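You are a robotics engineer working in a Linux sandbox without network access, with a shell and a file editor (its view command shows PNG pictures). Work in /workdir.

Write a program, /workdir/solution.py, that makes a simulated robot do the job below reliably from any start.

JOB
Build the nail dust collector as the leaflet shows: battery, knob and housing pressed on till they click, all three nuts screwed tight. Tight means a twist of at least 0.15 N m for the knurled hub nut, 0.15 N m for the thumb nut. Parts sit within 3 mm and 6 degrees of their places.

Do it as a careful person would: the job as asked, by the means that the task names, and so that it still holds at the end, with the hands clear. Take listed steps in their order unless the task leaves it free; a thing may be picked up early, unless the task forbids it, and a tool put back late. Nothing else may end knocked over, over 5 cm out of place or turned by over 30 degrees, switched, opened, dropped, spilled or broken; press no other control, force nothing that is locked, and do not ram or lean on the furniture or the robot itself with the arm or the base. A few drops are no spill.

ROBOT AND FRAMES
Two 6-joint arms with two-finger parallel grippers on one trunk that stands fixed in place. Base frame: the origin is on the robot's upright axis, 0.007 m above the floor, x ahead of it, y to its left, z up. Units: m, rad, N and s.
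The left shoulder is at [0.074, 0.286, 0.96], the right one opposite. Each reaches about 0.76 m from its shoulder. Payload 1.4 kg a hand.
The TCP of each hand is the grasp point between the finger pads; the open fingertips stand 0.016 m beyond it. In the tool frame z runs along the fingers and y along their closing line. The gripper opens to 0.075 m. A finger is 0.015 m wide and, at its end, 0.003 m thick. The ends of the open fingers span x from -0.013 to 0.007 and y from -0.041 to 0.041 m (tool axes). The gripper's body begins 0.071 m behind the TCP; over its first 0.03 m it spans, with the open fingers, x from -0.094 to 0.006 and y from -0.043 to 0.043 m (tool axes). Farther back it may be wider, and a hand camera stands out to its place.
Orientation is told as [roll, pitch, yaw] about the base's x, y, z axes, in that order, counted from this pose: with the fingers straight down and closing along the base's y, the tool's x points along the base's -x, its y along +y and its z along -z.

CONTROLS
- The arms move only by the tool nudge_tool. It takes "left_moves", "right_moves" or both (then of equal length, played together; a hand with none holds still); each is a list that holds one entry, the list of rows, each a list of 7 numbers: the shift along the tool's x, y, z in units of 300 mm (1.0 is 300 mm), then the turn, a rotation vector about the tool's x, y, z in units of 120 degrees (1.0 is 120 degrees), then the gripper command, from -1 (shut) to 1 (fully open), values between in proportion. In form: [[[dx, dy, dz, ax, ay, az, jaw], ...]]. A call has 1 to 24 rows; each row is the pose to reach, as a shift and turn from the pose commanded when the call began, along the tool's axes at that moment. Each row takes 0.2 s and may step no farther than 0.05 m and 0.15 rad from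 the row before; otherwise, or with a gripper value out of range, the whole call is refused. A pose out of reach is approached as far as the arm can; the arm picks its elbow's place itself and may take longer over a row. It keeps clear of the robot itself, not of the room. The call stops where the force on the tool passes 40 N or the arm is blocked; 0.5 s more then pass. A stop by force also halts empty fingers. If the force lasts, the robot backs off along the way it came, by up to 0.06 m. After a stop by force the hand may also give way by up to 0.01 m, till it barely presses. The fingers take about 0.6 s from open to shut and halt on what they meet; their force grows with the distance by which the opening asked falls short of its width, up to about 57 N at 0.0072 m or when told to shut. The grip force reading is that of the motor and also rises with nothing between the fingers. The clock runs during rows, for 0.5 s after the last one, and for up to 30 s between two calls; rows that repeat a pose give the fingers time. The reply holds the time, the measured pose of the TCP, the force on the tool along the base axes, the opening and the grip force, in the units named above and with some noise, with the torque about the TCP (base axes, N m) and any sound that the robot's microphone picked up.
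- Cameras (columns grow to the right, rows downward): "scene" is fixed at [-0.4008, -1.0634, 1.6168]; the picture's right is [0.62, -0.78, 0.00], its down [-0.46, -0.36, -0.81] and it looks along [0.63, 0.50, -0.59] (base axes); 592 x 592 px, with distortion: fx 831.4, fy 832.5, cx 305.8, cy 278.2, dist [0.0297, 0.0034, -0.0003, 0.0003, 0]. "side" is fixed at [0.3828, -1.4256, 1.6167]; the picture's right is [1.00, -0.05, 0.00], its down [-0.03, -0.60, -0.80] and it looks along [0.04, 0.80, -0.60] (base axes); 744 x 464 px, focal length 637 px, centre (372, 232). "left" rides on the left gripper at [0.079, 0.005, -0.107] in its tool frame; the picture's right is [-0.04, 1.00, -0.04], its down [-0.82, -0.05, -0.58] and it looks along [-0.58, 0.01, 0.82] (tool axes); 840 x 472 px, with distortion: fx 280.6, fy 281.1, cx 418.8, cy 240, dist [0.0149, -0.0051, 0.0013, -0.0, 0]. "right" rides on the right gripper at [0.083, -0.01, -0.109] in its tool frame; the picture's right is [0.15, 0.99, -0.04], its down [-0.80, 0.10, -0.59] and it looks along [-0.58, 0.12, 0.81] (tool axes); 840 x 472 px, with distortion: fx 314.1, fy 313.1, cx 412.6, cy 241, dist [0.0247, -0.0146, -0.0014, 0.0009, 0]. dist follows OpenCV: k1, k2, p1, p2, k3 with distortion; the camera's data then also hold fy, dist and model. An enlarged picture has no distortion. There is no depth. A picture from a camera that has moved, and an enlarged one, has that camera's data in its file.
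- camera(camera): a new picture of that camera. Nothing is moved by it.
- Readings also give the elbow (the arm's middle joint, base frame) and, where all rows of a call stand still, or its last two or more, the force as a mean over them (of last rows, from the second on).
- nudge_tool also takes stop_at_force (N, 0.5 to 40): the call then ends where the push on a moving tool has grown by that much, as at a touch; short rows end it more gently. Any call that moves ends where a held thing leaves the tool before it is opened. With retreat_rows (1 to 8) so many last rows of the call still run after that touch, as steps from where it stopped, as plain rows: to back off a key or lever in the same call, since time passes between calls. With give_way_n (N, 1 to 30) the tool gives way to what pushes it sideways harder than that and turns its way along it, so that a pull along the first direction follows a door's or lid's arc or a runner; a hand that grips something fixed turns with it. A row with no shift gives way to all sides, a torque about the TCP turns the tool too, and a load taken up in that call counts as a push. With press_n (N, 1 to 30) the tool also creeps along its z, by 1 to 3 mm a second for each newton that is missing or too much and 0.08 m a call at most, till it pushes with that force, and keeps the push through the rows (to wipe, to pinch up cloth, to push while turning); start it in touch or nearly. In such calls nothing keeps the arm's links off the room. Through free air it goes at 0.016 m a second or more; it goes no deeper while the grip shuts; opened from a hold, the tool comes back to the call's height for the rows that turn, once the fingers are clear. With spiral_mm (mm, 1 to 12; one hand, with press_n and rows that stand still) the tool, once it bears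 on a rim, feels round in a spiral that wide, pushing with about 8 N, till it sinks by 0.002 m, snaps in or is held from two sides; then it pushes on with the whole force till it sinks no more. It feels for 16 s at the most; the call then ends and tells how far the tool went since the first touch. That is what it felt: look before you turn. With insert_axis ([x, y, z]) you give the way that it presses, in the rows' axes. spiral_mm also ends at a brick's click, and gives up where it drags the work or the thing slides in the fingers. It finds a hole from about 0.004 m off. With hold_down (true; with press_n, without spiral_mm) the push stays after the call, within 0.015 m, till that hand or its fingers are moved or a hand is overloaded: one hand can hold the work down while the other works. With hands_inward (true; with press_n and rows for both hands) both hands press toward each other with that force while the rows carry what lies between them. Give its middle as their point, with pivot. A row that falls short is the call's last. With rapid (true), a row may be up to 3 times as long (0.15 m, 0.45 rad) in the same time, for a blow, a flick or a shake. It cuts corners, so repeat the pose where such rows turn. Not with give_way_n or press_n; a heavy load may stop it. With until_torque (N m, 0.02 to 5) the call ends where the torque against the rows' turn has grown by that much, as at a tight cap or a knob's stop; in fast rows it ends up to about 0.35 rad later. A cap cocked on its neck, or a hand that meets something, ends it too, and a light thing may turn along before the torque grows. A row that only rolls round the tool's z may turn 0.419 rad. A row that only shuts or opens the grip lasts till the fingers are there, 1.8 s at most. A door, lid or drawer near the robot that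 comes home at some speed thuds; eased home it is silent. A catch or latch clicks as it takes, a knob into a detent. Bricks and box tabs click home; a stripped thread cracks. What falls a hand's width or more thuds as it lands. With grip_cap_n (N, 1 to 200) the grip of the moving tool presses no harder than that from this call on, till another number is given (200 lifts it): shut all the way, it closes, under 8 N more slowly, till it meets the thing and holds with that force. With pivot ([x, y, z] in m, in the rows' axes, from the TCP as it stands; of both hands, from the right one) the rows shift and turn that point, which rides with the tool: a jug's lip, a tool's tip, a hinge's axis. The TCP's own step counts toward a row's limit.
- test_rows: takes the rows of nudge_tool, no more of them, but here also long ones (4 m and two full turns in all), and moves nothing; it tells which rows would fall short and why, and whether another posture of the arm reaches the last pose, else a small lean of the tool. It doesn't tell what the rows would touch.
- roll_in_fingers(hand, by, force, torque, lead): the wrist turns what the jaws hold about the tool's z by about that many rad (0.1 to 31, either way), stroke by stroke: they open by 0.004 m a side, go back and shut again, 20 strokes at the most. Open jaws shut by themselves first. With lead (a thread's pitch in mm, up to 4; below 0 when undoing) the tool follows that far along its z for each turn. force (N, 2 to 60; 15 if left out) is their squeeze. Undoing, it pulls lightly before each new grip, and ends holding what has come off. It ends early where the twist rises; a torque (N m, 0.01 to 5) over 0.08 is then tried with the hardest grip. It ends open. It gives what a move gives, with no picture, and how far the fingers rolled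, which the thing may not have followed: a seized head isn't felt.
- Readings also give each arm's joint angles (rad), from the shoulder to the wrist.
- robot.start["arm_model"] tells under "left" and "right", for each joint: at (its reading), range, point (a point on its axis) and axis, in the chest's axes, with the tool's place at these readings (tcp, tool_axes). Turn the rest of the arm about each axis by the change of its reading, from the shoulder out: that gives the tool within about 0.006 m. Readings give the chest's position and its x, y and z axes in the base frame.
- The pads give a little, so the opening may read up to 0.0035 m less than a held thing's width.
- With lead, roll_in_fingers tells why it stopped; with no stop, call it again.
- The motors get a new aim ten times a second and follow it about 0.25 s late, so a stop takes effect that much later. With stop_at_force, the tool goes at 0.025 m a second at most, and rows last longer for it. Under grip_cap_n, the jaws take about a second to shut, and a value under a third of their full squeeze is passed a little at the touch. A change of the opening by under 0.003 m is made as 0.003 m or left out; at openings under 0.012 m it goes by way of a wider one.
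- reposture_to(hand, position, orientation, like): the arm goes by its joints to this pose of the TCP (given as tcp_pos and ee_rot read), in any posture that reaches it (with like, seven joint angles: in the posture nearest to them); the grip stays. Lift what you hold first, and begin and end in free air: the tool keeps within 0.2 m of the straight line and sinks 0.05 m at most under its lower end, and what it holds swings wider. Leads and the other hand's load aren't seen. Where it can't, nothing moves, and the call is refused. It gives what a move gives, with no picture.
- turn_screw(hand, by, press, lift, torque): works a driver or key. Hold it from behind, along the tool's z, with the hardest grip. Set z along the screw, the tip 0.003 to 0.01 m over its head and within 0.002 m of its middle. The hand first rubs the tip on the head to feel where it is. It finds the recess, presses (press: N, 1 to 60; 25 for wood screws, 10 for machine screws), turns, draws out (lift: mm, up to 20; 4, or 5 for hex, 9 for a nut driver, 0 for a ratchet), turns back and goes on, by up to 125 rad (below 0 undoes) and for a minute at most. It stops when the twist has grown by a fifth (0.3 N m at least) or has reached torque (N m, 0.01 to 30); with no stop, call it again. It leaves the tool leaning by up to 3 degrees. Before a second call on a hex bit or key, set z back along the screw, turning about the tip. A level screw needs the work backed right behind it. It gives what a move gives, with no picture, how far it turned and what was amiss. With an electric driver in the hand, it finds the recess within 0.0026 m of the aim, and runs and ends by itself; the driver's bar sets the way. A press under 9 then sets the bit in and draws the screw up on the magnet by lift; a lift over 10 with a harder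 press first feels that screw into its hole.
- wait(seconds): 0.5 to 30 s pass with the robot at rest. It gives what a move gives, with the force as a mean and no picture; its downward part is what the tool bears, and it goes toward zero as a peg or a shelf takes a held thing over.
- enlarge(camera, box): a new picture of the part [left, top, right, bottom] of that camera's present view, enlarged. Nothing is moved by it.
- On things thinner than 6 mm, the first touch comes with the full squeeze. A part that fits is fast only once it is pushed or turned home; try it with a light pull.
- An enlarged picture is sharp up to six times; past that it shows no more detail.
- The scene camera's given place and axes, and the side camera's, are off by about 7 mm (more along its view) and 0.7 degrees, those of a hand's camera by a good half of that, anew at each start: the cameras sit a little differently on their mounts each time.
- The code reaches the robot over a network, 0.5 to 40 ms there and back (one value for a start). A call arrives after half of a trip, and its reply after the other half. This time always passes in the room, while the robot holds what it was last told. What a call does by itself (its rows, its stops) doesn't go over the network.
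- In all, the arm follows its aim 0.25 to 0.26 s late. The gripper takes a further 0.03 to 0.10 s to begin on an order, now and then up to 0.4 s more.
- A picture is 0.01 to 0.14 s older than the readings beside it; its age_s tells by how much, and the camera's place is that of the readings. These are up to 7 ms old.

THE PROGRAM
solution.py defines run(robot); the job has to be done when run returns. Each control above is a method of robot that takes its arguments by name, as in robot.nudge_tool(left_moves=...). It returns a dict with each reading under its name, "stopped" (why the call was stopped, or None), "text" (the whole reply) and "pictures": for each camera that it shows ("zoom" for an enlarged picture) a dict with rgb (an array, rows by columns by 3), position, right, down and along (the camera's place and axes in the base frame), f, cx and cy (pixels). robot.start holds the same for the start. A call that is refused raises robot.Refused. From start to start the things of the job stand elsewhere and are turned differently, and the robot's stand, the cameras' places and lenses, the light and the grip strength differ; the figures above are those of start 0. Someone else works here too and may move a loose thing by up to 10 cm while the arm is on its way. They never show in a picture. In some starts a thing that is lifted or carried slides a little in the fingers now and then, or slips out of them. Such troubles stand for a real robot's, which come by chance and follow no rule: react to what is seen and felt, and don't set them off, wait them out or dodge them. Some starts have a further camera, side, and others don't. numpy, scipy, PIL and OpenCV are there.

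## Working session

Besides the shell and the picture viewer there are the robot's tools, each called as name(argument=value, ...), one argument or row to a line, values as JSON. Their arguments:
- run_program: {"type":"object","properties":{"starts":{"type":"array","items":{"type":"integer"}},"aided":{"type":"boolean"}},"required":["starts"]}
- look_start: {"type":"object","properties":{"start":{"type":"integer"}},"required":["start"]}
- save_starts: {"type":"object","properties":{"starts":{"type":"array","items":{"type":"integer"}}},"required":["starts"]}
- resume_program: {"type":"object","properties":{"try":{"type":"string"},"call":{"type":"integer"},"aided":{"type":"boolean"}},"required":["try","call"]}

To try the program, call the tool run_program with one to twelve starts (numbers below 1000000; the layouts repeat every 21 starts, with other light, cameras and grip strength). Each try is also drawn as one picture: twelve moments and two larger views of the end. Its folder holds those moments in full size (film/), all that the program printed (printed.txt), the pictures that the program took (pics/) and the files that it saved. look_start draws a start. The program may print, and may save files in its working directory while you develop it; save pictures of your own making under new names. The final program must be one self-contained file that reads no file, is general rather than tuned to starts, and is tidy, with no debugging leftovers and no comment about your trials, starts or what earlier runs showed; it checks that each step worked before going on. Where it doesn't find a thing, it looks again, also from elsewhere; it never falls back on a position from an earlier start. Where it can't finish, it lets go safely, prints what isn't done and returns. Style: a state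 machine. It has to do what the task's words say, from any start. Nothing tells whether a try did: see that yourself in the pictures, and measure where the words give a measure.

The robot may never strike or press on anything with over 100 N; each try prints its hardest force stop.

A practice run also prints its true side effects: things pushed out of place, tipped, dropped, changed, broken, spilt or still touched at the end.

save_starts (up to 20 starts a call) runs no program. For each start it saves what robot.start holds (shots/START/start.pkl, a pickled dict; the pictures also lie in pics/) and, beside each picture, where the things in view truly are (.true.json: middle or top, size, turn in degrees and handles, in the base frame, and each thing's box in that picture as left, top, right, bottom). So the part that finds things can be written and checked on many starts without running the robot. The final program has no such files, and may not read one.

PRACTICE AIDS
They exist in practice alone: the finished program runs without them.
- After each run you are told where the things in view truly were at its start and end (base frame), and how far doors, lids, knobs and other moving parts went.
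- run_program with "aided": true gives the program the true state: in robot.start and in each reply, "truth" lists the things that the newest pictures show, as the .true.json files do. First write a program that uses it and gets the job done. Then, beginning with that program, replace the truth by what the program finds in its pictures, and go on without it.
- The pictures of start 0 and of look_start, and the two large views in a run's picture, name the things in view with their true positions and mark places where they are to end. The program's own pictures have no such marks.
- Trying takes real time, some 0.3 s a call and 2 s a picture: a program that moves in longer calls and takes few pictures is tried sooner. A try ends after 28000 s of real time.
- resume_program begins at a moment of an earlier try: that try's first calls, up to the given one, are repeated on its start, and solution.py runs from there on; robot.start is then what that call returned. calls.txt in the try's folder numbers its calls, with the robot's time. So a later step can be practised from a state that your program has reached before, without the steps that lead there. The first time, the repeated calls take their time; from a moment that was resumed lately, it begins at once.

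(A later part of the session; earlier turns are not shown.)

run_program(
  starts=[149,150,154,155,156,157,158,161,162,164,165,167],
  aided=true,
)

```text
start 149: the program ran to its end; ended at 1235 s after 970 calls; force stops 1, the hardest at 45 N; side effects: none; picture: runs/021_start149/film.png
truly, at the start (base frame, m): collector chassis middle [0.498, -0.21, 0.764], turned -99.0 degrees; fan damper middle [0.379, -0.095, 0.749], turned 70.0 degrees; fan damper middle [0.344, -0.218, 0.749], turned 175.0 degrees; fan damper middle [0.356, 0.141, 0.749], turned 153.0 degrees; fan damper middle [0.346, -0.034, 0.756], turned 99.0 degrees; fan motor middle [0.42, 0.026, 0.774], turned -180.0 degrees; impeller middle [0.584, -0.043, 0.76], turned 90.0 degrees; pleated filter middle [0.484, -0.396, 0.764], turned 74.0 degrees; top grille middle [0.469, -0.62, 0.76], turned -144.0 degrees; battery pack middle [0.238, -0.509, 0.764], turned 169.0 degrees; speed knob middle [0.312, -0.255, 0.751], turned 59.0 degrees; knurled hub nut middle [0.291, -0.417, 0.757], turned -159.0 degrees; fan housing middle [0.588, 0.146, 0.794], turned -100.0 degrees; thumb nut middle [0.385, -0.235, 0.749], turned 51.0 degrees; thumb nut middle [0.312, -0.655, 0.749], turned -85.0 degrees; filter board middle [0.418, -0.472, 0.747], turned -101.0 degrees
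truly, at the end (base frame, m): collector chassis middle [0.506, -0.207, 0.764], turned -94.0 degrees; fan damper middle [0.473, -0.139, 0.76], turned 85.0 degrees; fan damper middle [0.549, -0.145, 0.76], turned -172.0 degrees; fan damper middle [0.543, -0.221, 0.76], turned 97.0 degrees; fan damper middle [0.467, -0.215, 0.76], turned 93.0 degrees; fan motor middle [0.508, -0.18, 0.787], turned 176.0 degrees; impeller middle [0.508, -0.18, 0.791], turned 69.0 degrees; pleated filter middle [0.508, -0.18, 0.827], turned 86.0 degrees; top grille middle [0.508, -0.18, 0.834], turned -94.0 degrees; battery pack middle [0.526, -0.273, 0.782], turned -95.0 degrees; speed knob middle [0.467, -0.268, 0.783], turned 85.0 degrees; knurled hub nut middle [0.508, -0.18, 0.805], turned -88.0 degrees; fan housing middle [0.508, -0.18, 0.798], turned -94.0 degrees; thumb nut middle [0.441, -0.176, 0.835], turned -178.0 degrees; thumb nut middle [0.575, -0.185, 0.835], turned 7.0 degrees; filter board middle [0.418, -0.472, 0.747], turned -101.0 degrees
SCREW: the right arm was stopped: stopped in row 4 (right hand): the force on the tool passed its limit at 45 N (the readings are from after the stop); the commanded pose is now the measured one
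The dust collector is built.

start 150: the program ran to its end; ended at 390 s after 422 calls; force stops 0; side effects: none; picture: runs/021_start150/film.png
truly, at the start (base frame, m): collector chassis middle [0.487, -0.101, 0.761], turned -106.0 degrees; fan damper middle [0.405, 0.32, 0.754], turned 113.0 degrees; fan damper middle [0.646, 0.113, 0.746], turned 78.0 degrees; fan damper middle [0.426, 0.408, 0.745], turned -28.0 degrees; fan damper middle [0.365, 0.334, 0.754], turned -177.0 degrees; fan motor middle [0.379, 0.145, 0.771], turned 79.0 degrees; impeller middle [0.502, 0.082, 0.757], turned -161.0 degrees; pleated filter middle [0.326, -0.073, 0.752], turned -102.0 degrees; top grille middle [0.461, -0.5, 0.757], turned -65.0 degrees; battery pack middle [0.214, -0.383, 0.763], turned 168.0 degrees; speed knob middle [0.338, -0.35, 0.756], turned 81.0 degrees; knurled hub nut middle [0.387, -0.29, 0.754], turned -177.0 degrees; fan housing middle [0.579, 0.22, 0.791], turned 32.0 degrees; thumb nut middle [0.281, -0.55, 0.746], turned -38.0 degrees; thumb nut middle [0.373, -0.237, 0.755], turned -83.0 degrees; fan board middle [0.491, 0.177, 0.744], turned -100.0 degrees
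truly, at the end (base frame, m): collector chassis middle [0.487, -0.101, 0.761], turned -106.0 degrees; fan damper middle [0.468, -0.028, 0.757], turned 81.0 degrees; fan damper middle [0.646, 0.113, 0.746], turned 78.0 degrees; fan damper middle [0.447, -0.101, 0.757], turned -74.0 degrees; fan damper middle [0.541, -0.05, 0.757], turned 169.0 degrees; fan motor middle [0.379, 0.145, 0.771], turned 79.0 degrees; impeller middle [0.502, 0.083, 0.757], turned -161.0 degrees; pleated filter middle [0.326, -0.073, 0.752], turned -102.0 degrees; top grille middle [0.461, -0.5, 0.757], turned -65.0 degrees; battery pack middle [0.493, -0.169, 0.778], turned 74.0 degrees; speed knob middle [0.436, -0.153, 0.78], turned 126.0 degrees; knurled hub nut middle [0.387, -0.29, 0.754], turned -177.0 degrees; fan housing middle [0.318, -0.367, 0.791], turned 58.0 degrees; thumb nut middle [0.281, -0.55, 0.746], turned -38.0 degrees; thumb nut middle [0.373, -0.238, 0.755], turned -83.0 degrees; filter board middle [0.384, -0.36, 0.744], turned -102.0 degrees
APPROACH: the damper is not where it was expected
APPROACH: the damper is not where it was expected
CHOOSE: no damper is in sight and in reach
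APPROACH: no way to go on with this part
CHOOSE: no damper is in sight and in reach
Not done: damper put in place; motor put in place; impeller put in place; hub nut screwed tight; housing put in place; grille used crosswise to press the housing home; filter put in place; grille put in place; thumb nut screwed tight; thumb nut screwed tight.

start 154: the program ran to its end; ended at 1463 s after 1128 calls; force stops 0; side effects: none; picture: runs/021_start154/film.png
truly, at the start (base frame, m): collector chassis middle [0.562, -0.171, 0.757], turned -90.0 degrees; fan damper middle [0.355, -0.058, 0.742], turned -118.0 degrees; fan damper middle [0.357, 0.195, 0.742], turned 32.0 degrees; fan damper middle [0.379, 0.244, 0.75], turned -15.0 degrees; fan damper middle [0.351, -0.154, 0.742], turned -34.0 degrees; fan motor middle [0.457, 0.031, 0.767], turned 51.0 degrees; impeller middle [0.592, 0.026, 0.753], turned -120.0 degrees; pleated filter middle [0.601, -0.382, 0.757], turned 78.0 degrees; top grille middle [0.562, -0.567, 0.753], turned 81.0 degrees; battery pack middle [0.411, -0.061, 0.757], turned -112.0 degrees; speed knob middle [0.393, -0.245, 0.744], turned 106.0 degrees; knurled hub nut middle [0.449, -0.168, 0.742], turned 60.0 degrees; fan housing middle [0.555, 0.186, 0.787], turned -29.0 degrees; thumb nut middle [0.408, -0.453, 0.751], turned 34.0 degrees; thumb nut middle [0.526, -0.352, 0.751], turned 8.0 degrees; fan board middle [0.518, 0.117, 0.741], turned -91.0 degrees
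truly, at the end (base frame, m): collector chassis middle [0.493, -0.18, 0.757], turned -89.0 degrees; fan damper middle [0.529, -0.117, 0.753], turned -127.0 degrees; fan damper middle [0.456, -0.192, 0.753], turned -3.0 degrees; fan damper middle [0.53, -0.191, 0.753], turned -72.0 degrees; fan damper middle [0.455, -0.118, 0.753], turned -7.0 degrees; fan motor middle [0.493, -0.155, 0.78], turned 1.0 degrees; impeller middle [0.493, -0.155, 0.783], turned -119.0 degrees; pleated filter middle [0.493, -0.155, 0.819], turned 90.0 degrees; top grille middle [0.492, -0.154, 0.825], turned 90.0 degrees; battery pack middle [0.518, -0.243, 0.775], turned -89.0 degrees; speed knob middle [0.46, -0.244, 0.776], turned 100.0 degrees; knurled hub nut middle [0.493, -0.155, 0.797], turned 1.0 degrees; fan housing middle [0.493, -0.154, 0.79], turned -90.0 degrees; thumb nut middle [0.558, -0.154, 0.826], turned 5.0 degrees; thumb nut middle [0.427, -0.155, 0.826], turned -38.0 degrees; filter board middle [0.517, -0.468, 0.741], turned -96.0 degrees
APPROACH: the knob is not where it was expected
The dust collector is built.

start 155: the program ran to its end; ended at 1338 s after 997 calls; force stops 0; side effects: none; picture: runs/021_start155/film.png
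truly, at the start (base frame, m): collector chassis middle [0.458, -0.297, 0.767], turned -100.0 degrees; fan damper middle [0.322, 0.093, 0.75], turned 139.0 degrees; fan damper middle [0.61, -0.04, 0.758], turned 45.0 degrees; fan damper middle [0.353, 0.03, 0.758], turned 175.0 degrees; fan damper middle [0.392, 0.068, 0.758], turned 107.0 degrees; fan motor middle [0.442, 0.207, 0.774], turned -111.0 degrees; impeller middle [0.5, -0.092, 0.762], turned -126.0 degrees; pleated filter middle [0.475, -0.52, 0.766], turned -17.0 degrees; top grille middle [0.455, -0.674, 0.762], turned 168.0 degrees; battery pack middle [0.274, -0.438, 0.77], turned 77.0 degrees; speed knob middle [0.344, -0.271, 0.753], turned 100.0 degrees; knurled hub nut middle [0.225, -0.571, 0.759], turned -25.0 degrees; fan housing middle [0.558, 0.064, 0.799], turned 77.0 degrees; thumb nut middle [0.339, -0.333, 0.751], turned -51.0 degrees; thumb nut middle [0.214, -0.644, 0.759], turned 88.0 degrees; fan board middle [0.488, 0.003, 0.749], turned -103.0 degrees
truly, at the end (base frame, m): collector chassis middle [0.458, -0.296, 0.767], turned -100.0 degrees; fan damper middle [0.496, -0.316, 0.762], turned 90.0 degrees; fan damper middle [0.43, -0.222, 0.762], turned -4.0 degrees; fan damper middle [0.51, -0.235, 0.762], turned 162.0 degrees; fan damper middle [0.416, -0.301, 0.762], turned 28.0 degrees; fan motor middle [0.463, -0.269, 0.792], turned 170.0 degrees; impeller middle [0.463, -0.269, 0.795], turned -131.0 degrees; pleated filter middle [0.463, -0.269, 0.834], turned -100.0 degrees; top grille middle [0.463, -0.268, 0.841], turned -100.0 degrees; battery pack middle [0.472, -0.369, 0.785], turned 80.0 degrees; speed knob middle [0.41, -0.358, 0.787], turned 105.0 degrees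; knurled hub nut middle [0.463, -0.269, 0.811], turned -56.0 degrees; fan housing middle [0.463, -0.268, 0.803], turned 80.0 degrees; thumb nut middle [0.392, -0.256, 0.843], turned -37.0 degrees; thumb nut middle [0.534, -0.281, 0.843], turned 81.0 degrees; filter board middle [0.366, -0.564, 0.749], turned -108.0 degrees
The dust collector is built.

start 156: the program ran to its end; ended at 659 s after 790 calls; force stops 0; side effects: none; picture: runs/021_start156/film.png
truly, at the start (base frame, m): collector chassis middle [0.535, -0.074, 0.76], turned -88.0 degrees; fan damper middle [0.479, 0.384, 0.744], turned 44.0 degrees; fan damper middle [0.56, 0.352, 0.744], turned -161.0 degrees; fan damper middle [0.382, 0.165, 0.744], turned 59.0 degrees; fan damper middle [0.653, -0.023, 0.744], turned -109.0 degrees; fan motor middle [0.486, 0.13, 0.769], turned -22.0 degrees; impeller middle [0.642, 0.08, 0.756], turned -135.0 degrees; pleated filter middle [0.553, -0.337, 0.76], turned 95.0 degrees; top grille middle [0.525, -0.482, 0.756], turned -112.0 degrees; battery pack middle [0.432, -0.236, 0.755], turned -10.0 degrees; speed knob middle [0.438, 0.018, 0.747], turned 24.0 degrees; knurled hub nut middle [0.371, -0.264, 0.745], turned 51.0 degrees; fan housing middle [0.617, 0.244, 0.789], turned -165.0 degrees; thumb nut middle [0.437, -0.172, 0.745], turned 39.0 degrees; thumb nut middle [0.378, -0.344, 0.754], turned -86.0 degrees; filter board middle [0.489, -0.406, 0.743], turned -87.0 degrees
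truly, at the end (base frame, m): collector chassis middle [0.535, -0.074, 0.76], turned -88.0 degrees; fan damper middle [0.479, 0.384, 0.744], turned 44.0 degrees; fan damper middle [0.394, -0.136, 0.744], turned 98.0 degrees; fan damper middle [0.496, -0.012, 0.756], turned -66.0 degrees; fan damper middle [0.57, -0.01, 0.756], turned -100.0 degrees; fan motor middle [0.486, 0.13, 0.769], turned -22.0 degrees; impeller middle [0.642, 0.08, 0.756], turned -135.0 degrees; pleated filter middle [0.553, -0.337, 0.76], turned 95.0 degrees; top grille middle [0.525, -0.482, 0.756], turned -112.0 degrees; battery pack middle [0.561, -0.137, 0.777], turned 92.0 degrees; speed knob middle [0.504, -0.139, 0.779], turned 55.0 degrees; knurled hub nut middle [0.371, -0.264, 0.745], turned 51.0 degrees; fan housing middle [0.617, 0.244, 0.789], turned -165.0 degrees; thumb nut middle [0.437, -0.172, 0.745], turned 39.0 degrees; thumb nut middle [0.378, -0.344, 0.754], turned -86.0 degrees; filter board middle [0.489, -0.406, 0.743], turned -87.0 degrees
INSERT: the damper has turned between the fingers
INSERT: the damper has turned between the fingers
INSERT: the right arm was stopped: stopped in row 4 (right hand): the held thing left the tool; the commanded pose is now the measured one
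INSERT: the damper did not go into its seat
INSERT: the damper did not go into its seat
INSERT: the damper did not go into its seat
Not done: damper put in place; damper put in place; motor put in place; impeller put in place; hub nut screwed tight; housing put in place; grille used crosswise to press the housing home; filter put in place; grille put in place; thumb nut screwed tight; thumb nut screwed tight.

start 157: the program ran to its end; ended at 155 s after 136 calls; force stops 0; side effects: none; picture: runs/021_start157/film.png
truly, at the start (base frame, m): collector chassis middle [0.561, -0.099, 0.769], turned -79.0 degrees; fan damper middle [0.35, 0.127, 0.761], turned 117.0 degrees; fan damper middle [0.317, 0.209, 0.761], turned 166.0 degrees; fan damper middle [0.393, 0.234, 0.761], turned -152.0 degrees; fan damper middle [0.453, 0.054, 0.761], turned -109.0 degrees; fan motor middle [0.431, -0.123, 0.77], turned 92.0 degrees; impeller middle [0.497, 0.108, 0.764], turned -131.0 degrees; pleated filter middle [0.572, -0.3, 0.768], turned 41.0 degrees; top grille middle [0.681, -0.494, 0.763], turned -7.0 degrees; battery pack middle [0.429, -0.287, 0.772], turned 20.0 degrees; speed knob middle [0.734, -0.324, 0.756], turned 129.0 degrees; knurled hub nut middle [0.451, -0.603, 0.754], turned -62.0 degrees; fan housing middle [0.506, 0.247, 0.798], turned 88.0 degrees; thumb nut middle [0.544, -0.516, 0.759], turned -85.0 degrees; thumb nut middle [0.491, -0.462, 0.762], turned -76.0 degrees; fan board middle [0.464, 0.163, 0.752], turned -75.0 degrees
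truly, at the end (base frame, m): collector chassis middle [0.458, -0.124, 0.769], turned -79.0 degrees; fan damper middle [0.35, 0.127, 0.761], turned 117.0 degrees; fan damper middle [0.317, 0.209, 0.761], turned 166.0 degrees; fan damper middle [0.393, 0.234, 0.761], turned -152.0 degrees; fan damper middle [0.453, 0.054, 0.761], turned -109.0 degrees; fan motor middle [0.472, -0.378, 0.778], turned 30.0 degrees; impeller middle [0.497, 0.108, 0.764], turned -131.0 degrees; pleated filter middle [0.607, -0.079, 0.76], turned 15.0 degrees; top grille middle [0.681, -0.494, 0.763], turned -7.0 degrees; battery pack middle [0.429, -0.287, 0.772], turned 20.0 degrees; speed knob middle [0.734, -0.324, 0.756], turned 129.0 degrees; knurled hub nut middle [0.451, -0.603, 0.754], turned -62.0 degrees; fan housing middle [0.506, 0.247, 0.798], turned 88.0 degrees; thumb nut middle [0.544, -0.516, 0.759], turned -85.0 degrees; thumb nut middle [0.491, -0.462, 0.762], turned -76.0 degrees; fan board middle [0.464, 0.163, 0.752], turned -75.0 degrees
APPROACH: no way to go on with this part
CHOOSE: no knob is in sight and in reach
CHOOSE: no knob is in sight and in reach
CHOOSE: no knob is in sight and in reach
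CHOOSE: no knob is in sight and in reach
Not done: knob pressed on till it clicks; battery pressed on till it clicks; damper put in place; damper put in place; damper put in place; damper put in place; motor put in place; impeller put in place; hub nut screwed tight; housing put in place; grille used crosswise to press the housing home; filter put in place; grille put in place; thumb nut screwed tight; thumb nut screwed tight.

start 158: the program ran to its end; ended at 1440 s after 1108 calls; force stops 0; side effects: none; picture: runs/021_start158/film.png
truly, at the start (base frame, m): collector chassis middle [0.573, -0.085, 0.758], turned -83.0 degrees; fan damper middle [0.326, 0.274, 0.75], turned -91.0 degrees; fan damper middle [0.348, 0.212, 0.75], turned 20.0 degrees; fan damper middle [0.369, 0.07, 0.75], turned -178.0 degrees; fan damper middle [0.392, 0.309, 0.75], turned -44.0 degrees; fan motor middle [0.453, 0.075, 0.768], turned 72.0 degrees; impeller middle [0.572, 0.09, 0.753], turned -117.0 degrees; pleated filter middle [0.646, -0.285, 0.757], turned 112.0 degrees; top grille middle [0.717, -0.463, 0.753], turned -113.0 degrees; battery pack middle [0.434, -0.274, 0.761], turned -158.0 degrees; speed knob middle [0.543, -0.225, 0.752], turned 124.0 degrees; knurled hub nut middle [0.466, -0.472, 0.75], turned -4.0 degrees; fan housing middle [0.551, 0.25, 0.789], turned 30.0 degrees; thumb nut middle [0.615, -0.565, 0.743], turned -5.0 degrees; thumb nut middle [0.481, -0.328, 0.751], turned 49.0 degrees; fan board middle [0.485, 0.177, 0.74], turned -80.0 degrees
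truly, at the end (base frame, m): collector chassis middle [0.466, -0.108, 0.758], turned -85.0 degrees; fan damper middle [0.427, -0.124, 0.754], turned -115.0 degrees; fan damper middle [0.499, -0.037, 0.754], turned -18.0 degrees; fan damper middle [0.421, -0.045, 0.754], turned -168.0 degrees; fan damper middle [0.507, -0.117, 0.754], turned -169.0 degrees; fan motor middle [0.463, -0.081, 0.782], turned 96.0 degrees; impeller middle [0.464, -0.081, 0.786], turned -145.0 degrees; pleated filter middle [0.464, -0.081, 0.824], turned 95.0 degrees; top grille middle [0.464, -0.081, 0.831], turned -85.0 degrees; battery pack middle [0.497, -0.173, 0.777], turned -85.0 degrees; speed knob middle [0.436, -0.178, 0.778], turned 129.0 degrees; knurled hub nut middle [0.463, -0.081, 0.801], turned -100.0 degrees; fan housing middle [0.463, -0.081, 0.793], turned -85.0 degrees; thumb nut middle [0.394, -0.087, 0.832], turned -89.0 degrees; thumb nut middle [0.533, -0.074, 0.832], turned -78.0 degrees; fan board middle [0.485, 0.177, 0.74], turned -80.0 degrees
INSERT: the damper has turned between the fingers
INSERT: the right arm was stopped: stopped in row 3 (right hand): the held thing left the tool; the commanded pose is now the measured one
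The dust collector is built.

start 161: the program ran to its end; ended at 1707 s after 1417 calls; force stops 0; side effects: none; picture: runs/021_start161/film.png
truly, at the start (base frame, m): collector chassis middle [0.577, -0.194, 0.769], turned -98.0 degrees; fan damper middle [0.539, 0.193, 0.76], turned -123.0 degrees; fan damper middle [0.479, 0.087, 0.76], turned -177.0 degrees; fan damper middle [0.409, 0.131, 0.753], turned 85.0 degrees; fan damper middle [0.433, 0.107, 0.76], turned -92.0 degrees; fan motor middle [0.454, -0.084, 0.776], turned -17.0 degrees; impeller middle [0.655, -0.006, 0.763], turned -130.0 degrees; pleated filter middle [0.616, -0.442, 0.767], turned -18.0 degrees; top grille middle [0.582, -0.598, 0.763], turned 54.0 degrees; battery pack middle [0.42, -0.322, 0.772], turned -143.0 degrees; speed knob middle [0.431, -0.2, 0.755], turned -107.0 degrees; knurled hub nut middle [0.457, -0.496, 0.76], turned 73.0 degrees; fan housing middle [0.678, 0.133, 0.8], turned -90.0 degrees; thumb nut middle [0.326, -0.537, 0.753], turned -4.0 degrees; thumb nut middle [0.362, -0.635, 0.753], turned 34.0 degrees; filter board middle [0.507, -0.466, 0.75], turned -96.0 degrees
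truly, at the end (base frame, m): collector chassis middle [0.579, -0.194, 0.769], turned -100.0 degrees; fan damper middle [0.617, -0.213, 0.764], turned 121.0 degrees; fan damper middle [0.551, -0.119, 0.764], turned 162.0 degrees; fan damper middle [0.537, -0.199, 0.764], turned 56.0 degrees; fan damper middle [0.631, -0.133, 0.764], turned -83.0 degrees; fan motor middle [0.584, -0.166, 0.794], turned -9.0 degrees; impeller middle [0.584, -0.166, 0.797], turned -146.0 degrees; pleated filter middle [0.584, -0.167, 0.836], turned 80.0 degrees; top grille middle [0.585, -0.166, 0.843], turned 80.0 degrees; battery pack middle [0.593, -0.267, 0.788], turned 80.0 degrees; speed knob middle [0.531, -0.256, 0.789], turned -87.0 degrees; knurled hub nut middle [0.584, -0.166, 0.813], turned -44.0 degrees; fan housing middle [0.584, -0.166, 0.805], turned -100.0 degrees; thumb nut middle [0.513, -0.154, 0.845], turned -86.0 degrees; thumb nut middle [0.655, -0.179, 0.845], turned -55.0 degrees; filter board middle [0.507, -0.466, 0.75], turned -96.0 degrees
INSERT: the damper is not where it was expected
INSERT: the damper could not be lined up
INSERT: the damper has turned between the fingers
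The dust collector is built.

start 162: the program ran to its end; ended at 290 s after 315 calls; force stops 0; side effects: none; picture: runs/021_start162/film.png
truly, at the start (base frame, m): collector chassis middle [0.5, 0.011, 0.755], turned -85.0 degrees; fan damper middle [0.268, 0.322, 0.74], turned -145.0 degrees; fan damper middle [0.293, 0.259, 0.74], turned 142.0 degrees; fan damper middle [0.37, 0.279, 0.747], turned 82.0 degrees; fan damper middle [0.335, -0.076, 0.74], turned 82.0 degrees; fan motor middle [0.333, 0.158, 0.765], turned 108.0 degrees; impeller middle [0.519, 0.174, 0.751], turned -44.0 degrees; pleated filter middle [0.521, -0.176, 0.754], turned 35.0 degrees; top grille middle [0.583, -0.322, 0.751], turned -163.0 degrees; battery pack middle [0.379, -0.02, 0.751], turned -165.0 degrees; speed knob middle [0.338, -0.251, 0.742], turned -120.0 degrees; knurled hub nut middle [0.362, -0.45, 0.74], turned 9.0 degrees; fan housing middle [0.509, 0.329, 0.785], turned -77.0 degrees; thumb nut middle [0.379, -0.321, 0.748], turned -85.0 degrees; thumb nut middle [0.331, -0.204, 0.74], turned 41.0 degrees; fan board middle [0.45, 0.275, 0.738], turned -90.0 degrees
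truly, at the end (base frame, m): collector chassis middle [0.5, 0.011, 0.755], turned -85.0 degrees; fan damper middle [0.268, 0.322, 0.74], turned -145.0 degrees; fan damper middle [0.293, 0.259, 0.74], turned 142.0 degrees; fan damper middle [0.533, 0.08, 0.751], turned 73.0 degrees; fan damper middle [0.456, 0.073, 0.751], turned 89.0 degrees; fan motor middle [0.333, 0.158, 0.765], turned 108.0 degrees; impeller middle [0.519, 0.174, 0.751], turned -44.0 degrees; pleated filter middle [0.521, -0.176, 0.754], turned 35.0 degrees; top grille middle [0.583, -0.322, 0.751], turned -163.0 degrees; battery pack middle [0.532, -0.052, 0.774], turned 95.0 degrees; speed knob middle [0.472, -0.057, 0.775], turned -83.0 degrees; knurled hub nut middle [0.362, -0.45, 0.74], turned 9.0 degrees; fan housing middle [0.509, 0.329, 0.785], turned -77.0 degrees; thumb nut middle [0.379, -0.321, 0.748], turned -85.0 degrees; thumb nut middle [0.331, -0.204, 0.74], turned 41.0 degrees; fan board middle [0.45, 0.275, 0.738], turned -90.0 degrees
GRASP: the damper is not where it was expected
GRASP: the damper is not where it was expected
GRASP: the damper is not where it was expected
GRASP: the damper is not where it was expected
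GRASP: the damper is not where it was expected
FINISH: the damper is not where it was expected
Not done: damper put in place; damper put in place; motor put in place; impeller put in place; hub nut screwed tight; housing put in place; grille used crosswise to press the housing home; filter put in place; grille put in place; thumb nut screwed tight; thumb nut screwed tight.

start 164: the program ran to its end; ended at 1526 s after 1242 calls; force stops 0; side effects: none; picture: runs/021_start164/film.png
truly, at the start (base frame, m): collector chassis middle [0.528, -0.163, 0.766], turned -99.0 degrees; fan damper middle [0.54, 0.29, 0.751], turned 127.0 degrees; fan damper middle [0.386, -0.092, 0.751], turned -157.0 degrees; fan damper middle [0.496, 0.32, 0.751], turned -36.0 degrees; fan damper middle [0.385, 0.301, 0.751], turned -152.0 degrees; fan motor middle [0.42, 0.17, 0.775], turned -121.0 degrees; impeller middle [0.626, 0.011, 0.762], turned 117.0 degrees; pleated filter middle [0.566, -0.361, 0.765], turned -77.0 degrees; top grille middle [0.622, -0.549, 0.762], turned 5.0 degrees; battery pack middle [0.416, -0.429, 0.769], turned 95.0 degrees; speed knob middle [0.367, -0.186, 0.753], turned -93.0 degrees; knurled hub nut middle [0.409, -0.135, 0.751], turned 151.0 degrees; fan housing middle [0.63, 0.157, 0.796], turned 102.0 degrees; thumb nut middle [0.353, -0.64, 0.752], turned -115.0 degrees; thumb nut middle [0.564, -0.654, 0.752], turned -88.0 degrees; fan board middle [0.532, 0.106, 0.749], turned -95.0 degrees
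truly, at the end (base frame, m): collector chassis middle [0.528, -0.161, 0.766], turned -100.0 degrees; fan damper middle [0.577, -0.104, 0.762], turned 45.0 degrees; fan damper middle [0.502, -0.091, 0.762], turned -146.0 degrees; fan damper middle [0.564, -0.179, 0.762], turned -88.0 degrees; fan damper middle [0.489, -0.166, 0.762], turned 175.0 degrees; fan motor middle [0.533, -0.135, 0.79], turned -99.0 degrees; impeller middle [0.533, -0.135, 0.793], turned 108.0 degrees; pleated filter middle [0.533, -0.136, 0.829], turned -100.0 degrees; top grille middle [0.532, -0.135, 0.836], turned 80.0 degrees; battery pack middle [0.541, -0.229, 0.784], turned -100.0 degrees; speed knob middle [0.484, -0.219, 0.786], turned -88.0 degrees; knurled hub nut middle [0.533, -0.135, 0.807], turned -141.0 degrees; fan housing middle [0.533, -0.135, 0.8], turned 80.0 degrees; thumb nut middle [0.466, -0.124, 0.837], turned -18.0 degrees; thumb nut middle [0.599, -0.147, 0.837], turned 12.0 degrees; filter board middle [0.499, -0.443, 0.749], turned -86.0 degrees
SET_DOWN: the battery has turned between the fingers
INSERT: the filter did not go into its seat
CHECK: the thumb nut does not sit in its place
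The dust collector is built.

start 165: the program ran to its end; ended at 314 s after 342 calls; force stops 0; side effects: none; picture: runs/021_start165/film.png
truly, at the start (base frame, m): collector chassis middle [0.609, -0.088, 0.755], turned -97.0 degrees; fan damper middle [0.473, 0.191, 0.747], turned 14.0 degrees; fan damper middle [0.404, 0.092, 0.739], turned 74.0 degrees; fan damper middle [0.443, 0.241, 0.747], turned 7.0 degrees; fan damper middle [0.396, 0.013, 0.739], turned 68.0 degrees; fan motor middle [0.515, 0.099, 0.765], turned -44.0 degrees; impeller middle [0.66, 0.083, 0.751], turned -138.0 degrees; pleated filter middle [0.638, -0.293, 0.755], turned 82.0 degrees; top grille middle [0.638, -0.457, 0.751], turned -46.0 degrees; battery pack middle [0.415, -0.275, 0.756], turned 180.0 degrees; speed knob middle [0.433, -0.119, 0.742], turned -177.0 degrees; knurled hub nut middle [0.51, -0.241, 0.748], turned -156.0 degrees; fan housing middle [0.566, 0.243, 0.785], turned 102.0 degrees; thumb nut middle [0.471, -0.274, 0.748], turned -176.0 degrees; thumb nut middle [0.435, -0.552, 0.74], turned -125.0 degrees; fan board middle [0.546, 0.182, 0.738], turned -81.0 degrees
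truly, at the end (base frame, m): collector chassis middle [0.497, -0.093, 0.755], turned -86.0 degrees; fan damper middle [0.473, 0.191, 0.747], turned 14.0 degrees; fan damper middle [0.404, 0.092, 0.739], turned 74.0 degrees; fan damper middle [0.443, 0.241, 0.747], turned 7.0 degrees; fan damper middle [0.396, 0.013, 0.739], turned 68.0 degrees; fan motor middle [0.515, 0.099, 0.765], turned -44.0 degrees; impeller middle [0.66, 0.083, 0.751], turned -138.0 degrees; pleated filter middle [0.639, -0.293, 0.755], turned 82.0 degrees; top grille middle [0.638, -0.457, 0.751], turned -46.0 degrees; battery pack middle [0.536, -0.32, 0.763], turned -88.0 degrees; speed knob middle [0.466, -0.161, 0.775], turned -171.0 degrees; knurled hub nut middle [0.51, -0.241, 0.748], turned -156.0 degrees; fan housing middle [0.566, 0.243, 0.785], turned 102.0 degrees; thumb nut middle [0.471, -0.274, 0.748], turned -176.0 degrees; thumb nut middle [0.435, -0.552, 0.74], turned -125.0 degrees; fan board middle [0.546, 0.182, 0.738], turned -81.0 degrees
INSERT: the battery could not be lined up
INSERT: the battery could not be lined up
INSERT: the battery could not be lined up
INSERT: the battery could not be lined up
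SET_DOWN: the battery is not where it was expected
Not done: battery pressed on till it clicks; damper put in place; damper put in place; damper put in place; damper put in place; motor put in place; impeller put in place; hub nut screwed tight; housing put in place; grille used crosswise to press the housing home; filter put in place; grille put in place; thumb nut screwed tight; thumb nut screwed tight.

start 167: the program ran to its end; ended at 1792 s after 1477 calls; force stops 1, the hardest at 47 N; side effects: none; picture: runs/021_start167/film.png
truly, at the start (base frame, m): collector chassis middle [0.535, -0.209, 0.764], turned -85.0 degrees; fan damper middle [0.538, 0.107, 0.755], turned -119.0 degrees; fan damper middle [0.469, 0.153, 0.755], turned 83.0 degrees; fan damper middle [0.58, 0.251, 0.747], turned -54.0 degrees; fan damper middle [0.431, -0.101, 0.747], turned 143.0 degrees; fan motor middle [0.518, -0.005, 0.774], turned -30.0 degrees; impeller middle [0.665, -0.008, 0.759], turned -63.0 degrees; pleated filter middle [0.448, -0.392, 0.763], turned 12.0 degrees; top grille middle [0.493, -0.554, 0.759], turned 21.0 degrees; battery pack middle [0.337, -0.339, 0.767], turned 158.0 degrees; speed knob middle [0.385, -0.185, 0.75], turned -105.0 degrees; knurled hub nut middle [0.315, -0.561, 0.756], turned 81.0 degrees; fan housing middle [0.718, 0.104, 0.795], turned -95.0 degrees; thumb nut middle [0.278, -0.471, 0.748], turned -5.0 degrees; thumb nut middle [0.36, -0.519, 0.756], turned -96.0 degrees; filter board middle [0.462, -0.482, 0.746], turned -95.0 degrees
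truly, at the end (base frame, m): collector chassis middle [0.536, -0.208, 0.764], turned -86.0 degrees; fan damper middle [0.571, -0.136, 0.759], turned 162.0 degrees; fan damper middle [0.497, -0.224, 0.759], turned 57.0 degrees; fan damper middle [0.578, -0.217, 0.759], turned -78.0 degrees; fan damper middle [0.491, -0.143, 0.759], turned 148.0 degrees; fan motor middle [0.534, -0.18, 0.788], turned -85.0 degrees; impeller middle [0.534, -0.18, 0.792], turned -70.0 degrees; pleated filter middle [0.534, -0.18, 0.83], turned 95.0 degrees; top grille middle [0.534, -0.18, 0.837], turned -85.0 degrees; battery pack middle [0.568, -0.274, 0.782], turned 94.0 degrees; speed knob middle [0.505, -0.279, 0.784], turned -111.0 degrees; knurled hub nut middle [0.534, -0.18, 0.807], turned 54.0 degrees; fan housing middle [0.534, -0.18, 0.799], turned -86.0 degrees; thumb nut middle [0.463, -0.186, 0.839], turned -29.0 degrees; thumb nut middle [0.605, -0.174, 0.839], turned -107.0 degrees; filter board middle [0.462, -0.482, 0.746], turned -95.0 degrees
INSERT: the damper did not go into its seat
GRASP: no way to go on with this part
GRASP: the right arm was stopped: stopped in row 4 (right hand): the force on the tool passed its limit at 47 N (the readings are from after the stop); the commanded pose is now the measured one
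SCREW: the thumb nut does not come tight
SCREW: the thumb nut does not come tight
SCREW: the thumb nut does not come tight
SCREW: the thumb nut does not come tight
SCREW: the thumb nut does not come tight
Not done: thumb nut screwed tight.
```

```bash
cd /workdir && ./sm 021 2>&1 | cut -c1-200 | head -90; cat lg; cat exp/dev.py
```

```text
021_start149 L2 [970 p335 1235s] END 15 15  0.955 cpu 100 real 2558 knoR batR~ batR damR damR damR damR motR impR nutR houL~ houR griR griR~ filR griR nutR nutR !
   [867 p318 1069s] screw the right arm was stopped: stopped in row 4 (right hand): the force on the tool passed its limit at 45 N (the readings 
021_start150 L3 [422 p224 390s] END 5 15  0.949 cpu 77 real 633 knoR batR~ batR~ batR damL damL damL houL~ ! ! ! ! !
   [307 p143 302s] approach the damper is not where it was expected
   [319 p150 312s] approach the damper is not where it was expected
   [399 p215 353s] choose no damper is in sight and in reach
   [416 p224 370s] approach no way to go on with this part
   [420 p224 376s] choose no damper is in sight and in reach
021_start154 L7 [1128 p371 1463s] END 15 15  0.927 cpu 110 real 2913 batR~ nutR~ chaR~ ! knoR batR damR damR damL~ damR damL~ damR motR impL~ impR nutR houL~ houR griR griR~ filR griR nutR nutR
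   [120 p59 117s] approach the knob is not where it was expected
021_start155 L8 [997 p329 1338s] END 15 15  1.015 cpu 100 real 2679 knoR batR~ batR damR~ damR damR damR damR motL~ motR impR nutR houL~ houR griR griR~ filR griR nutR nutR~ nutR~ nutR
021_start156 L9 [790 p364 659s] END 4 15  0.930 cpu 74 real 1119 knoR batR~ batR damR~ damL ! damL~ damR damR damL ! damL~ damR ! damR ! damR~ damR ! damR ! damR~
   [245 p119 216s] insert the damper has turned between the fingers
   [379 p174 352s] insert the damper has turned between the fingers
   [422 p190 397s] insert the right arm was stopped: stopped in row 4 (right hand): the held thing left the tool; the commanded pose is now the m
   [534 p245 473s] insert the damper did not go into its seat
   [668 p308 571s] insert the damper did not go into its seat
021_start157 L10 [136 p61 155s] END 0 15  0.949 cpu 43 real 243 motR~ chaR~ filR~ ! ! ! ! !
   [118 p61 117s] approach no way to go on with this part
   [122 p61 123s] choose no knob is in sight and in reach
   [126 p61 131s] choose no knob is in sight and in reach
   [130 p61 139s] choose no knob is in sight and in reach
   [134 p61 146s] choose no knob is in sight and in reach
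021_start158 L11 [1108 p373 1440s] END 15 15  0.987 cpu 106 real 2845 knoR~ chaR~ knoR batR~ batR damR damL damL damL~ damR ! damR ! damR~ damR motR impL nutR houL griR~ griR griR~ filR griR nutR nutR
   [329 p145 330s] insert the damper has turned between the fingers
   [360 p159 356s] insert the right arm was stopped: stopped in row 3 (right hand): the held thing left the tool; the commanded pose is now the m
021_start161 L14 [1417 p466 1707s] END 15 15  1.015 cpu 135 real 3437 knoR batR~ batR damR damR ! damR ! damR~ damR ! damR~ damR damL~ damR damL~ damR motR impR~ impR nutR houL~ houR griR~ griR griR~ 
   [216 p107 194s] insert the damper is not where it was expected
   [261 p125 234s] insert the damper could not be lined up
   [317 p147 286s] insert the damper has turned between the fingers
021_start162 L15 [315 p158 290s] END 4 15  0.970 cpu 39 real 457 knoR batL~ batR damL damL ! ! ! ! ! damL~ !
   [223 p108 214s] grasp the damper is not where it was expected
   [245 p120 232s] grasp the damper is not where it was expected
   [267 p132 251s] grasp the damper is not where it was expected
   [289 p144 269s] grasp the damper is not where it was expected
   [311 p156 287s] grasp the damper is not where it was expected
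021_start164 L17 [1242 p435 1526s] END 15 15  0.949 cpu 125 real 3144 knoR batR~ ! batR~ batR~ batR damR damL~ damR damL~ damR damL~ damR motL~ motR impR~ impR nutR houL~ houR griR griR~ filR ! filR g
   [91 p56 80s] set_down the battery has turned between the fingers
   [898 p350 973s] insert the filter did not go into its seat
   [1106 p411 1278s] check the thumb nut does not sit in its place
021_start165 L18 [342 p143 314s] END 1 15  0.960 cpu 44 real 577 knoR~ chaR~ knoR batR~ batR~ batR ! batR ! batR~ batR ! batR ! batR~ !
   [199 p88 196s] insert the battery could not be lined up
   [219 p96 212s] insert the battery could not be lined up
   [262 p110 250s] insert the battery could not be lined up
   [326 p139 295s] insert the battery could not be lined up
   [340 p143 309s] set_down the battery is not where it was expected
021_start167 L20 [1477 p474 1792s] END 14 15  1.005 cpu 136 real 3604 knoR batR~ batR damR damL~ damR damL~ damR ! damR damL~ ! damR~ damR motR impR~ impR nutR houL~ ! houR griR griR~ filR griR nutR n
   [368 p171 335s] insert the damper did not go into its seat
   [471 p210 437s] grasp no way to go on with this part
   [771 p297 849s] grasp the right arm was stopped: stopped in row 4 (right hand): the force on the tool passed its limit at 47 N (the readings a
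   [1309 p449 1604s] screw the thumb nut does not come tight
   [1350 p455 1648s] screw the thumb nut does not come tight
#!/usr/bin/env python3
"""lg RUN_START first last [regex]: log lines of these calls"""
import sys,re
r,s=sys.argv[1].split('_'); a,b=int(sys.argv[2]),int(sys.argv[3]); pat=sys.argv[4] if len(sys.argv)>4 else ''
for l in open(f'/workdir/runs/{r}_start{s}/my.txt'):
    m=re.match(r'\[(\d+) (p\d+) \d+s\]',l)
    if m and a<=int(m[1])<=b and re.search(pat,l):
        l=l[m.end():]; l=re.sub(r' M \[.*?\]','',l) if 'M' not in pat else l
        print(m[1],m[2],re.sub(r'\s+',' ',l.replace(',','')).replace('[ ','[').replace(' ]',']')[:150])

import pickle, sys, traceback, os, time as _time
np.set_printoptions(precision=1, suppress=True, linewidth=220)
START = int(os.getcwd().split('start')[-1].split('_')[0]) if 'start' in os.getcwd() else 0
class Recorder:
    def __init__(s, robot):
        s._r = robot; s.start = robot.start; s.Refused = robot.Refused; s.truth = robot.start.get('truth')
        s._f = open('log.pkl', 'wb'); s._save('start', {}, robot.start); s.n = 0; s.real = 0; s.pics = 0; s.t = 0; s.last = robot.start
        global REC, OUT, FITS; REC = s; OUT = open('my.txt', 'w'); FITS = open('fits.pkl', 'wb')
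    def _save(s, name, kw, r):
        d = dict(r); d['pictures'] = {k: {a: b for a, b in v.items() if a != 'rgb'} for k, v in r['pictures'].items()}
        pickle.dump((name, kw, d), s._f); s._f.flush()
    def __getattr__(s, name):
        def f(**kw):
            if os.path.exists('/workdir/STOP') or _time.time() - T0 > LIMIT: say('TIMEOUT'); raise Quit
            t = _time.time(); s.n += 1
            r = getattr(s._r, name)(**kw); s.real += _time.time() - t; s._save(name, kw, r); s.pics += len(r['pictures'])
            if r.get('truth'): s.truth = r['truth']
            if 'time' in r:
                s.t = r['time']; s.last = r
                extra = {k: v for k, v in r.items() if k not in s.start and k != 'truth' and not any(x in k for x in ('mean force', 'joints allow', 'stops so', 'stopped'))}
                h = 'left' if 'left_moves' in kw else 'right'; rows = kw.get(h + '_moves', [[]])[0]
                say('     mv', h[0], len(rows), 'F', r[h + '_contact_force'], 'M', r[h + '_ft_torque'], 'w', round(r[h + '_gripper_width'] * 1e3, 1), r[h + '_grip_force'], 'z', r[h + '_tcp_pos'][2])
                if r['stopped'] or extra: say('   CALL', name, '|', r['stopped'], extra)
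            return r
        return f
class Quit(BaseException): pass
T0 = _time.time(); LIMIT = 9000
def say(*a):
    print(f'[{REC.n} p{REC.pics} {REC.t:.0f}s]', *a, file=OUT, flush=True)
TRUE = {'collector chassis': CHASSIS, 'fan housing': HOUSING, 'pleated filter': FILTER, 'top grille': GRILLE, 'fan motor': MOTOR, 'impeller': IMPELLER, 'battery pack': BATTERY, 'speed knob': KNOB, 'fan damper': DAMPER, 'knurled hub nut': HUB_NUT, 'thumb nut': THUMB_NUT}
def truth_of(thing):
    c = [t for t in (REC.truth or []) if TRUE.get(t['name']) is thing.kind]
    return min(c, key=lambda t: norm(np.array(t['centre']) - thing.middle)) if c else None
def err(thing):
    t = truth_of(thing)
    return f"err {(thing.middle - t['centre']) * 1e3} tilt {lean(thing.T) / DEG:.0f}/{t['tilt']}" if t else f'tilt {lean(thing.T) / DEG:.0f}'
def wrapm(cls, name):
    def deco(g):
        f = getattr(cls, name); setattr(cls, name, lambda self, *a, **k: g(f, self, *a, **k))
    return deco
@wrapm(World, 'sight')
def _(f, self, camera, view, thing, *a):
    thing.fit = None; ref = camera.parent or camera; before = thing.seen_from(ref); ok = f(self, camera, view, thing, *a); F = thing.fit
    if F:
        say('    sight', camera.name[0], thing.name, 'ok' if ok else 'NO', '%.2f sh %.2f su %.0f' % (F.score, F.share, F.surprise), gap(thing.seen_from(ref), before) * 1e3, err(thing))
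        pickle.dump((REC.pics, thing.name, thing.scale, F.T, F.score, ok), FITS); FITS.flush()
    return ok
@wrapm(World, 'sight_load')
def _(f, self, arm, view, slip):
    ok = f(self, arm, view, slip); t = arm.load; say('    held', t.name, 'ok' if ok else 'NO', '%.2f/%.2f' % (t.still.score, t.score), err(t))
    pickle.dump((REC.pics, t.name, t.scale, t.seen_from(arm.camera), t.still.score, ok), FITS); return ok
@wrapm(Scout, 'examine')
def _(f, self, camera, thing, place, *a, **k):
    ok = f(self, camera, thing, place, *a, **k); F = self.fit
    say('    exam', camera.name, thing.name, 'ok' if ok else 'NO', F and '%.2f sh %.2f' % (F.score, F.share), place * 1e3, err(thing) if ok else '')
    if F: pickle.dump((REC.pics, thing.name, thing.scale, F.T, F.score, ok), FITS); FITS.flush()
    return ok
@wrapm(Hands, 'watch')
def _(f, self, arm, thing, landmarks=(), **k):
    f(self, arm, thing, landmarks, **k)
    if landmarks and JOB.seat:
        d = inv(JOB.seat.nearest(thing.T)) @ thing.T; say('   fit', gap(thing.T, JOB.seat.nearest(thing.T)) * 1e3, 'lag', gap(arm.aim, arm.reading)[:3] * 1e3, 'F', arm.force)
def _state(name):
    @wrapm(Job, name)
    def _(f, self):
        m = self.move; s = self.seat
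        say('STATE', name, s and s.kind.name, *([m.thing.name, m.arm.side, 'cost %.1f' % m.cost, 'seat' if m.seat else m.goal[:2, 3] * 1e3, 'r %.2f' % distance_from(m.arm, m.thing.middle), 'tilt %.0f' % (math.acos(-m.hand[2, 2].clip(-1, 1)) / DEG), 'w %.0f' % (m.width * 1e3)] if name in ('approach', 'carry') else []),
            *(['scale %.3f cpu %.0f real %.0f' % (self.world.belief.scale, _time.process_time(), _time.time() - T0)] if name in ('choose', 'finish') else []))
        try: return f(self)
        except Setback as e: say('SETBACK', name, e); raise
        except Exception: say('SETBACK BUG', traceback.format_exc()); raise
for _s in State:
    if _s.name != 'END': _state(_s.name.lower())
def run(robot):
    global JOB
    JOB = Job(Recorder(robot))
    JOB.MOST_SETBACKS = 5
    try: JOB.run()
    except Quit: print('quit')
    say('END', sum(s.done for s in JOB.seats), len(JOB.seats))
SKIP, UPTO = 0, 15
@wrapm(Job, 'survey')
def _(f, self):
    r = f(self)
    for s in self.seats[:SKIP]: s.done = True
    return r
@wrapm(Job, 'choose')
def _(f, self):
    if UPTO < 15 and all(s.done for s in self.seats[:UPTO]): raise Quit
    return f(self)
```

```bash
cd /workdir && ./lg 021_167 1225 1352 'STATE|CALL|SETB|fit' | cut -c1-170 | tail -70
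```

```text
1228 p435  fit [-0.2 -1. 4.6 -2.9 -2.9 0.1] lag [0.9 -1. 0.7] F [2.6 1.4 1.1] 
1234 p436  fit [-0.2 -1. 4.3 -3.1 -2.9 0.1] lag [0.8 -0.7 0.] F [0.4 0.5 -0.5] 
1240 p437  fit [-0.2 -1. 3.9 -3.3 -3.1 0.1] lag [0.5 -1.4 -0.5] F [-5.7 0.2 0.5] 
1246 p438  fit [-0.3 -1.1 3.7 -3.6 -3.3 0.1] lag [0.7 -1. 0.6] F [-3.1 0.1 0.5] 
1248 p439  fit [-0.3 -1.1 3.6 -3.8 -3.3 0.1] lag [-0.5 -1.5 -1.] F [-3.2 -0.4 0.3] 
1254 p440  fit [-0.3 -1.1 3.4 -3.9 -3.2 0.1] lag [0.7 -1.6 -0.3] F [-6.2 -0.3 -0.7] 
1260 p441  fit [-0.3 -1.1 3.1 -4. -3.3 0.1] lag [0.6 -0.7 -0.3] F [0.3 0.2 0.5] 
1266 p442  fit [-0.3 -1.2 2.8 -4.2 -3.3 0.1] lag [0.6 -0.7 -0.] F [-2.5 0.7 -0.5] 
1272 p443  fit [-0.3 -1.2 2.5 -4.1 -3.3 0.1] lag [0.5 -2. -0.2] F [-2.9 0.1 -0.4] 
1275 p443  CALL nudge_tool | stopped in row 14 (right hand): the torque grew by the amount asked; the commanded pose is now the measured one {} 
1278 p444  fit [-0.3 -1.2 2.2 -4.2 -3.5 0.1] lag [1.6 -2.1 0.9] F [-2.8 -0.4 -0.2] 
1280 p445  fit [-0.3 -1.2 2.2 -4.1 -3.5 0.1] lag [0.7 -2.1 0.3] F [-2.1 0. -0.3] 
1283 p445  CALL nudge_tool | stopped in row 3 (right hand): the torque grew by the amount asked; the commanded pose is now the measured one {} 
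1286 p446  fit [-0.3 -1.2 2.3 -4.1 -3.6 0.1] lag [0.4 -0.7 -1.2] F [-5.7 0.6 0.4] 
1289 p446  CALL nudge_tool | stopped in row 3 (right hand): the torque grew by the amount asked; the commanded pose is now the measured one {} 
1292 p447  fit [-0.3 -1.2 2.3 -4.1 -3.6 0.1] lag [0.7 -0.5 0.3] F [-2.3 0.5 -0.4] 
1295 p447  CALL nudge_tool | stopped in row 3 (right hand): the torque grew by the amount asked; the commanded pose is now the measured one {} 
1298 p448  fit [-0.3 -1.3 2.3 -4. -3.7 0.1] lag [1.2 -1.6 -0.6] F [-3. 0. -0.1] 
1301 p448  CALL nudge_tool | stopped in row 3 (right hand): the torque grew by the amount asked; the commanded pose is now the measured one {} 
1304 p449  fit [-0.3 -1.3 2.3 -3.9 -3.7 0.1] lag [1.3 -0.1 1.4] F [3.9 0.6 0.2] 
1307 p449  CALL nudge_tool | stopped in row 3 (right hand): the torque grew by the amount asked; the commanded pose is now the measured one {} 
1309 p449  SETBACK screw the thumb nut does not come tight 
1309 p449  STATE recover thumb nut 
1313 p449  STATE choose thumb nut scale 1.005 cpu 124 real 3242 
1313 p449  STATE screw thumb nut 
1315 p450  fit [-0.3 -1.3 2.5 -4. -3.6 0.1] lag [-0.3 0.3 0.5] F [-2.2 0. 0.2] 
1318 p450  CALL nudge_tool | stopped in row 3 (right hand): the torque grew by the amount asked; the commanded pose is now the measured one {} 
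1321 p451  fit [-0.3 -1.3 2.3 -4. -3.7 0.1] lag [0.8 -0.5 -0.3] F [-3.3 -0.6 -0.4] 
1324 p451  CALL nudge_tool | stopped in row 2 (right hand): the torque grew by the amount asked; the commanded pose is now the measured one {} 
1327 p452  fit [-0.3 -1.3 2.3 -4. -3.8 0.1] lag [0.3 -1.1 -0.4] F [-3.3 0.2 -0.2] 
1330 p452  CALL nudge_tool | stopped in row 3 (right hand): the torque grew by the amount asked; the commanded pose is now the measured one {} 
1333 p453  fit [-0.3 -1.3 2.4 -4. -3.8 0.1] lag [0.7 -0.8 -1.6] F [0.5 -0.2 0.2] 
1336 p453  CALL nudge_tool | stopped in row 3 (right hand): the torque grew by the amount asked; the commanded pose is now the measured one {} 
1339 p454  fit [-0.3 -1.3 2.3 -4. -3.9 0.1] lag [0.8 -0.4 0.3] F [-2.9 0.4 0.4] 
1342 p454  CALL nudge_tool | stopped in row 3 (right hand): the torque grew by the amount asked; the commanded pose is now the measured one {} 
1345 p455  fit [-0.3 -1.3 2.3 -4. -3.9 0.1] lag [0.6 -0.8 -0.1] F [6.1 0.4 -1.6] 
1348 p455  CALL nudge_tool | stopped in row 3 (right hand): the torque grew by the amount asked; the commanded pose is now the measured one {} 
1350 p455  SETBACK screw the thumb nut does not come tight 
1350 p455  STATE recover thumb nut 
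```

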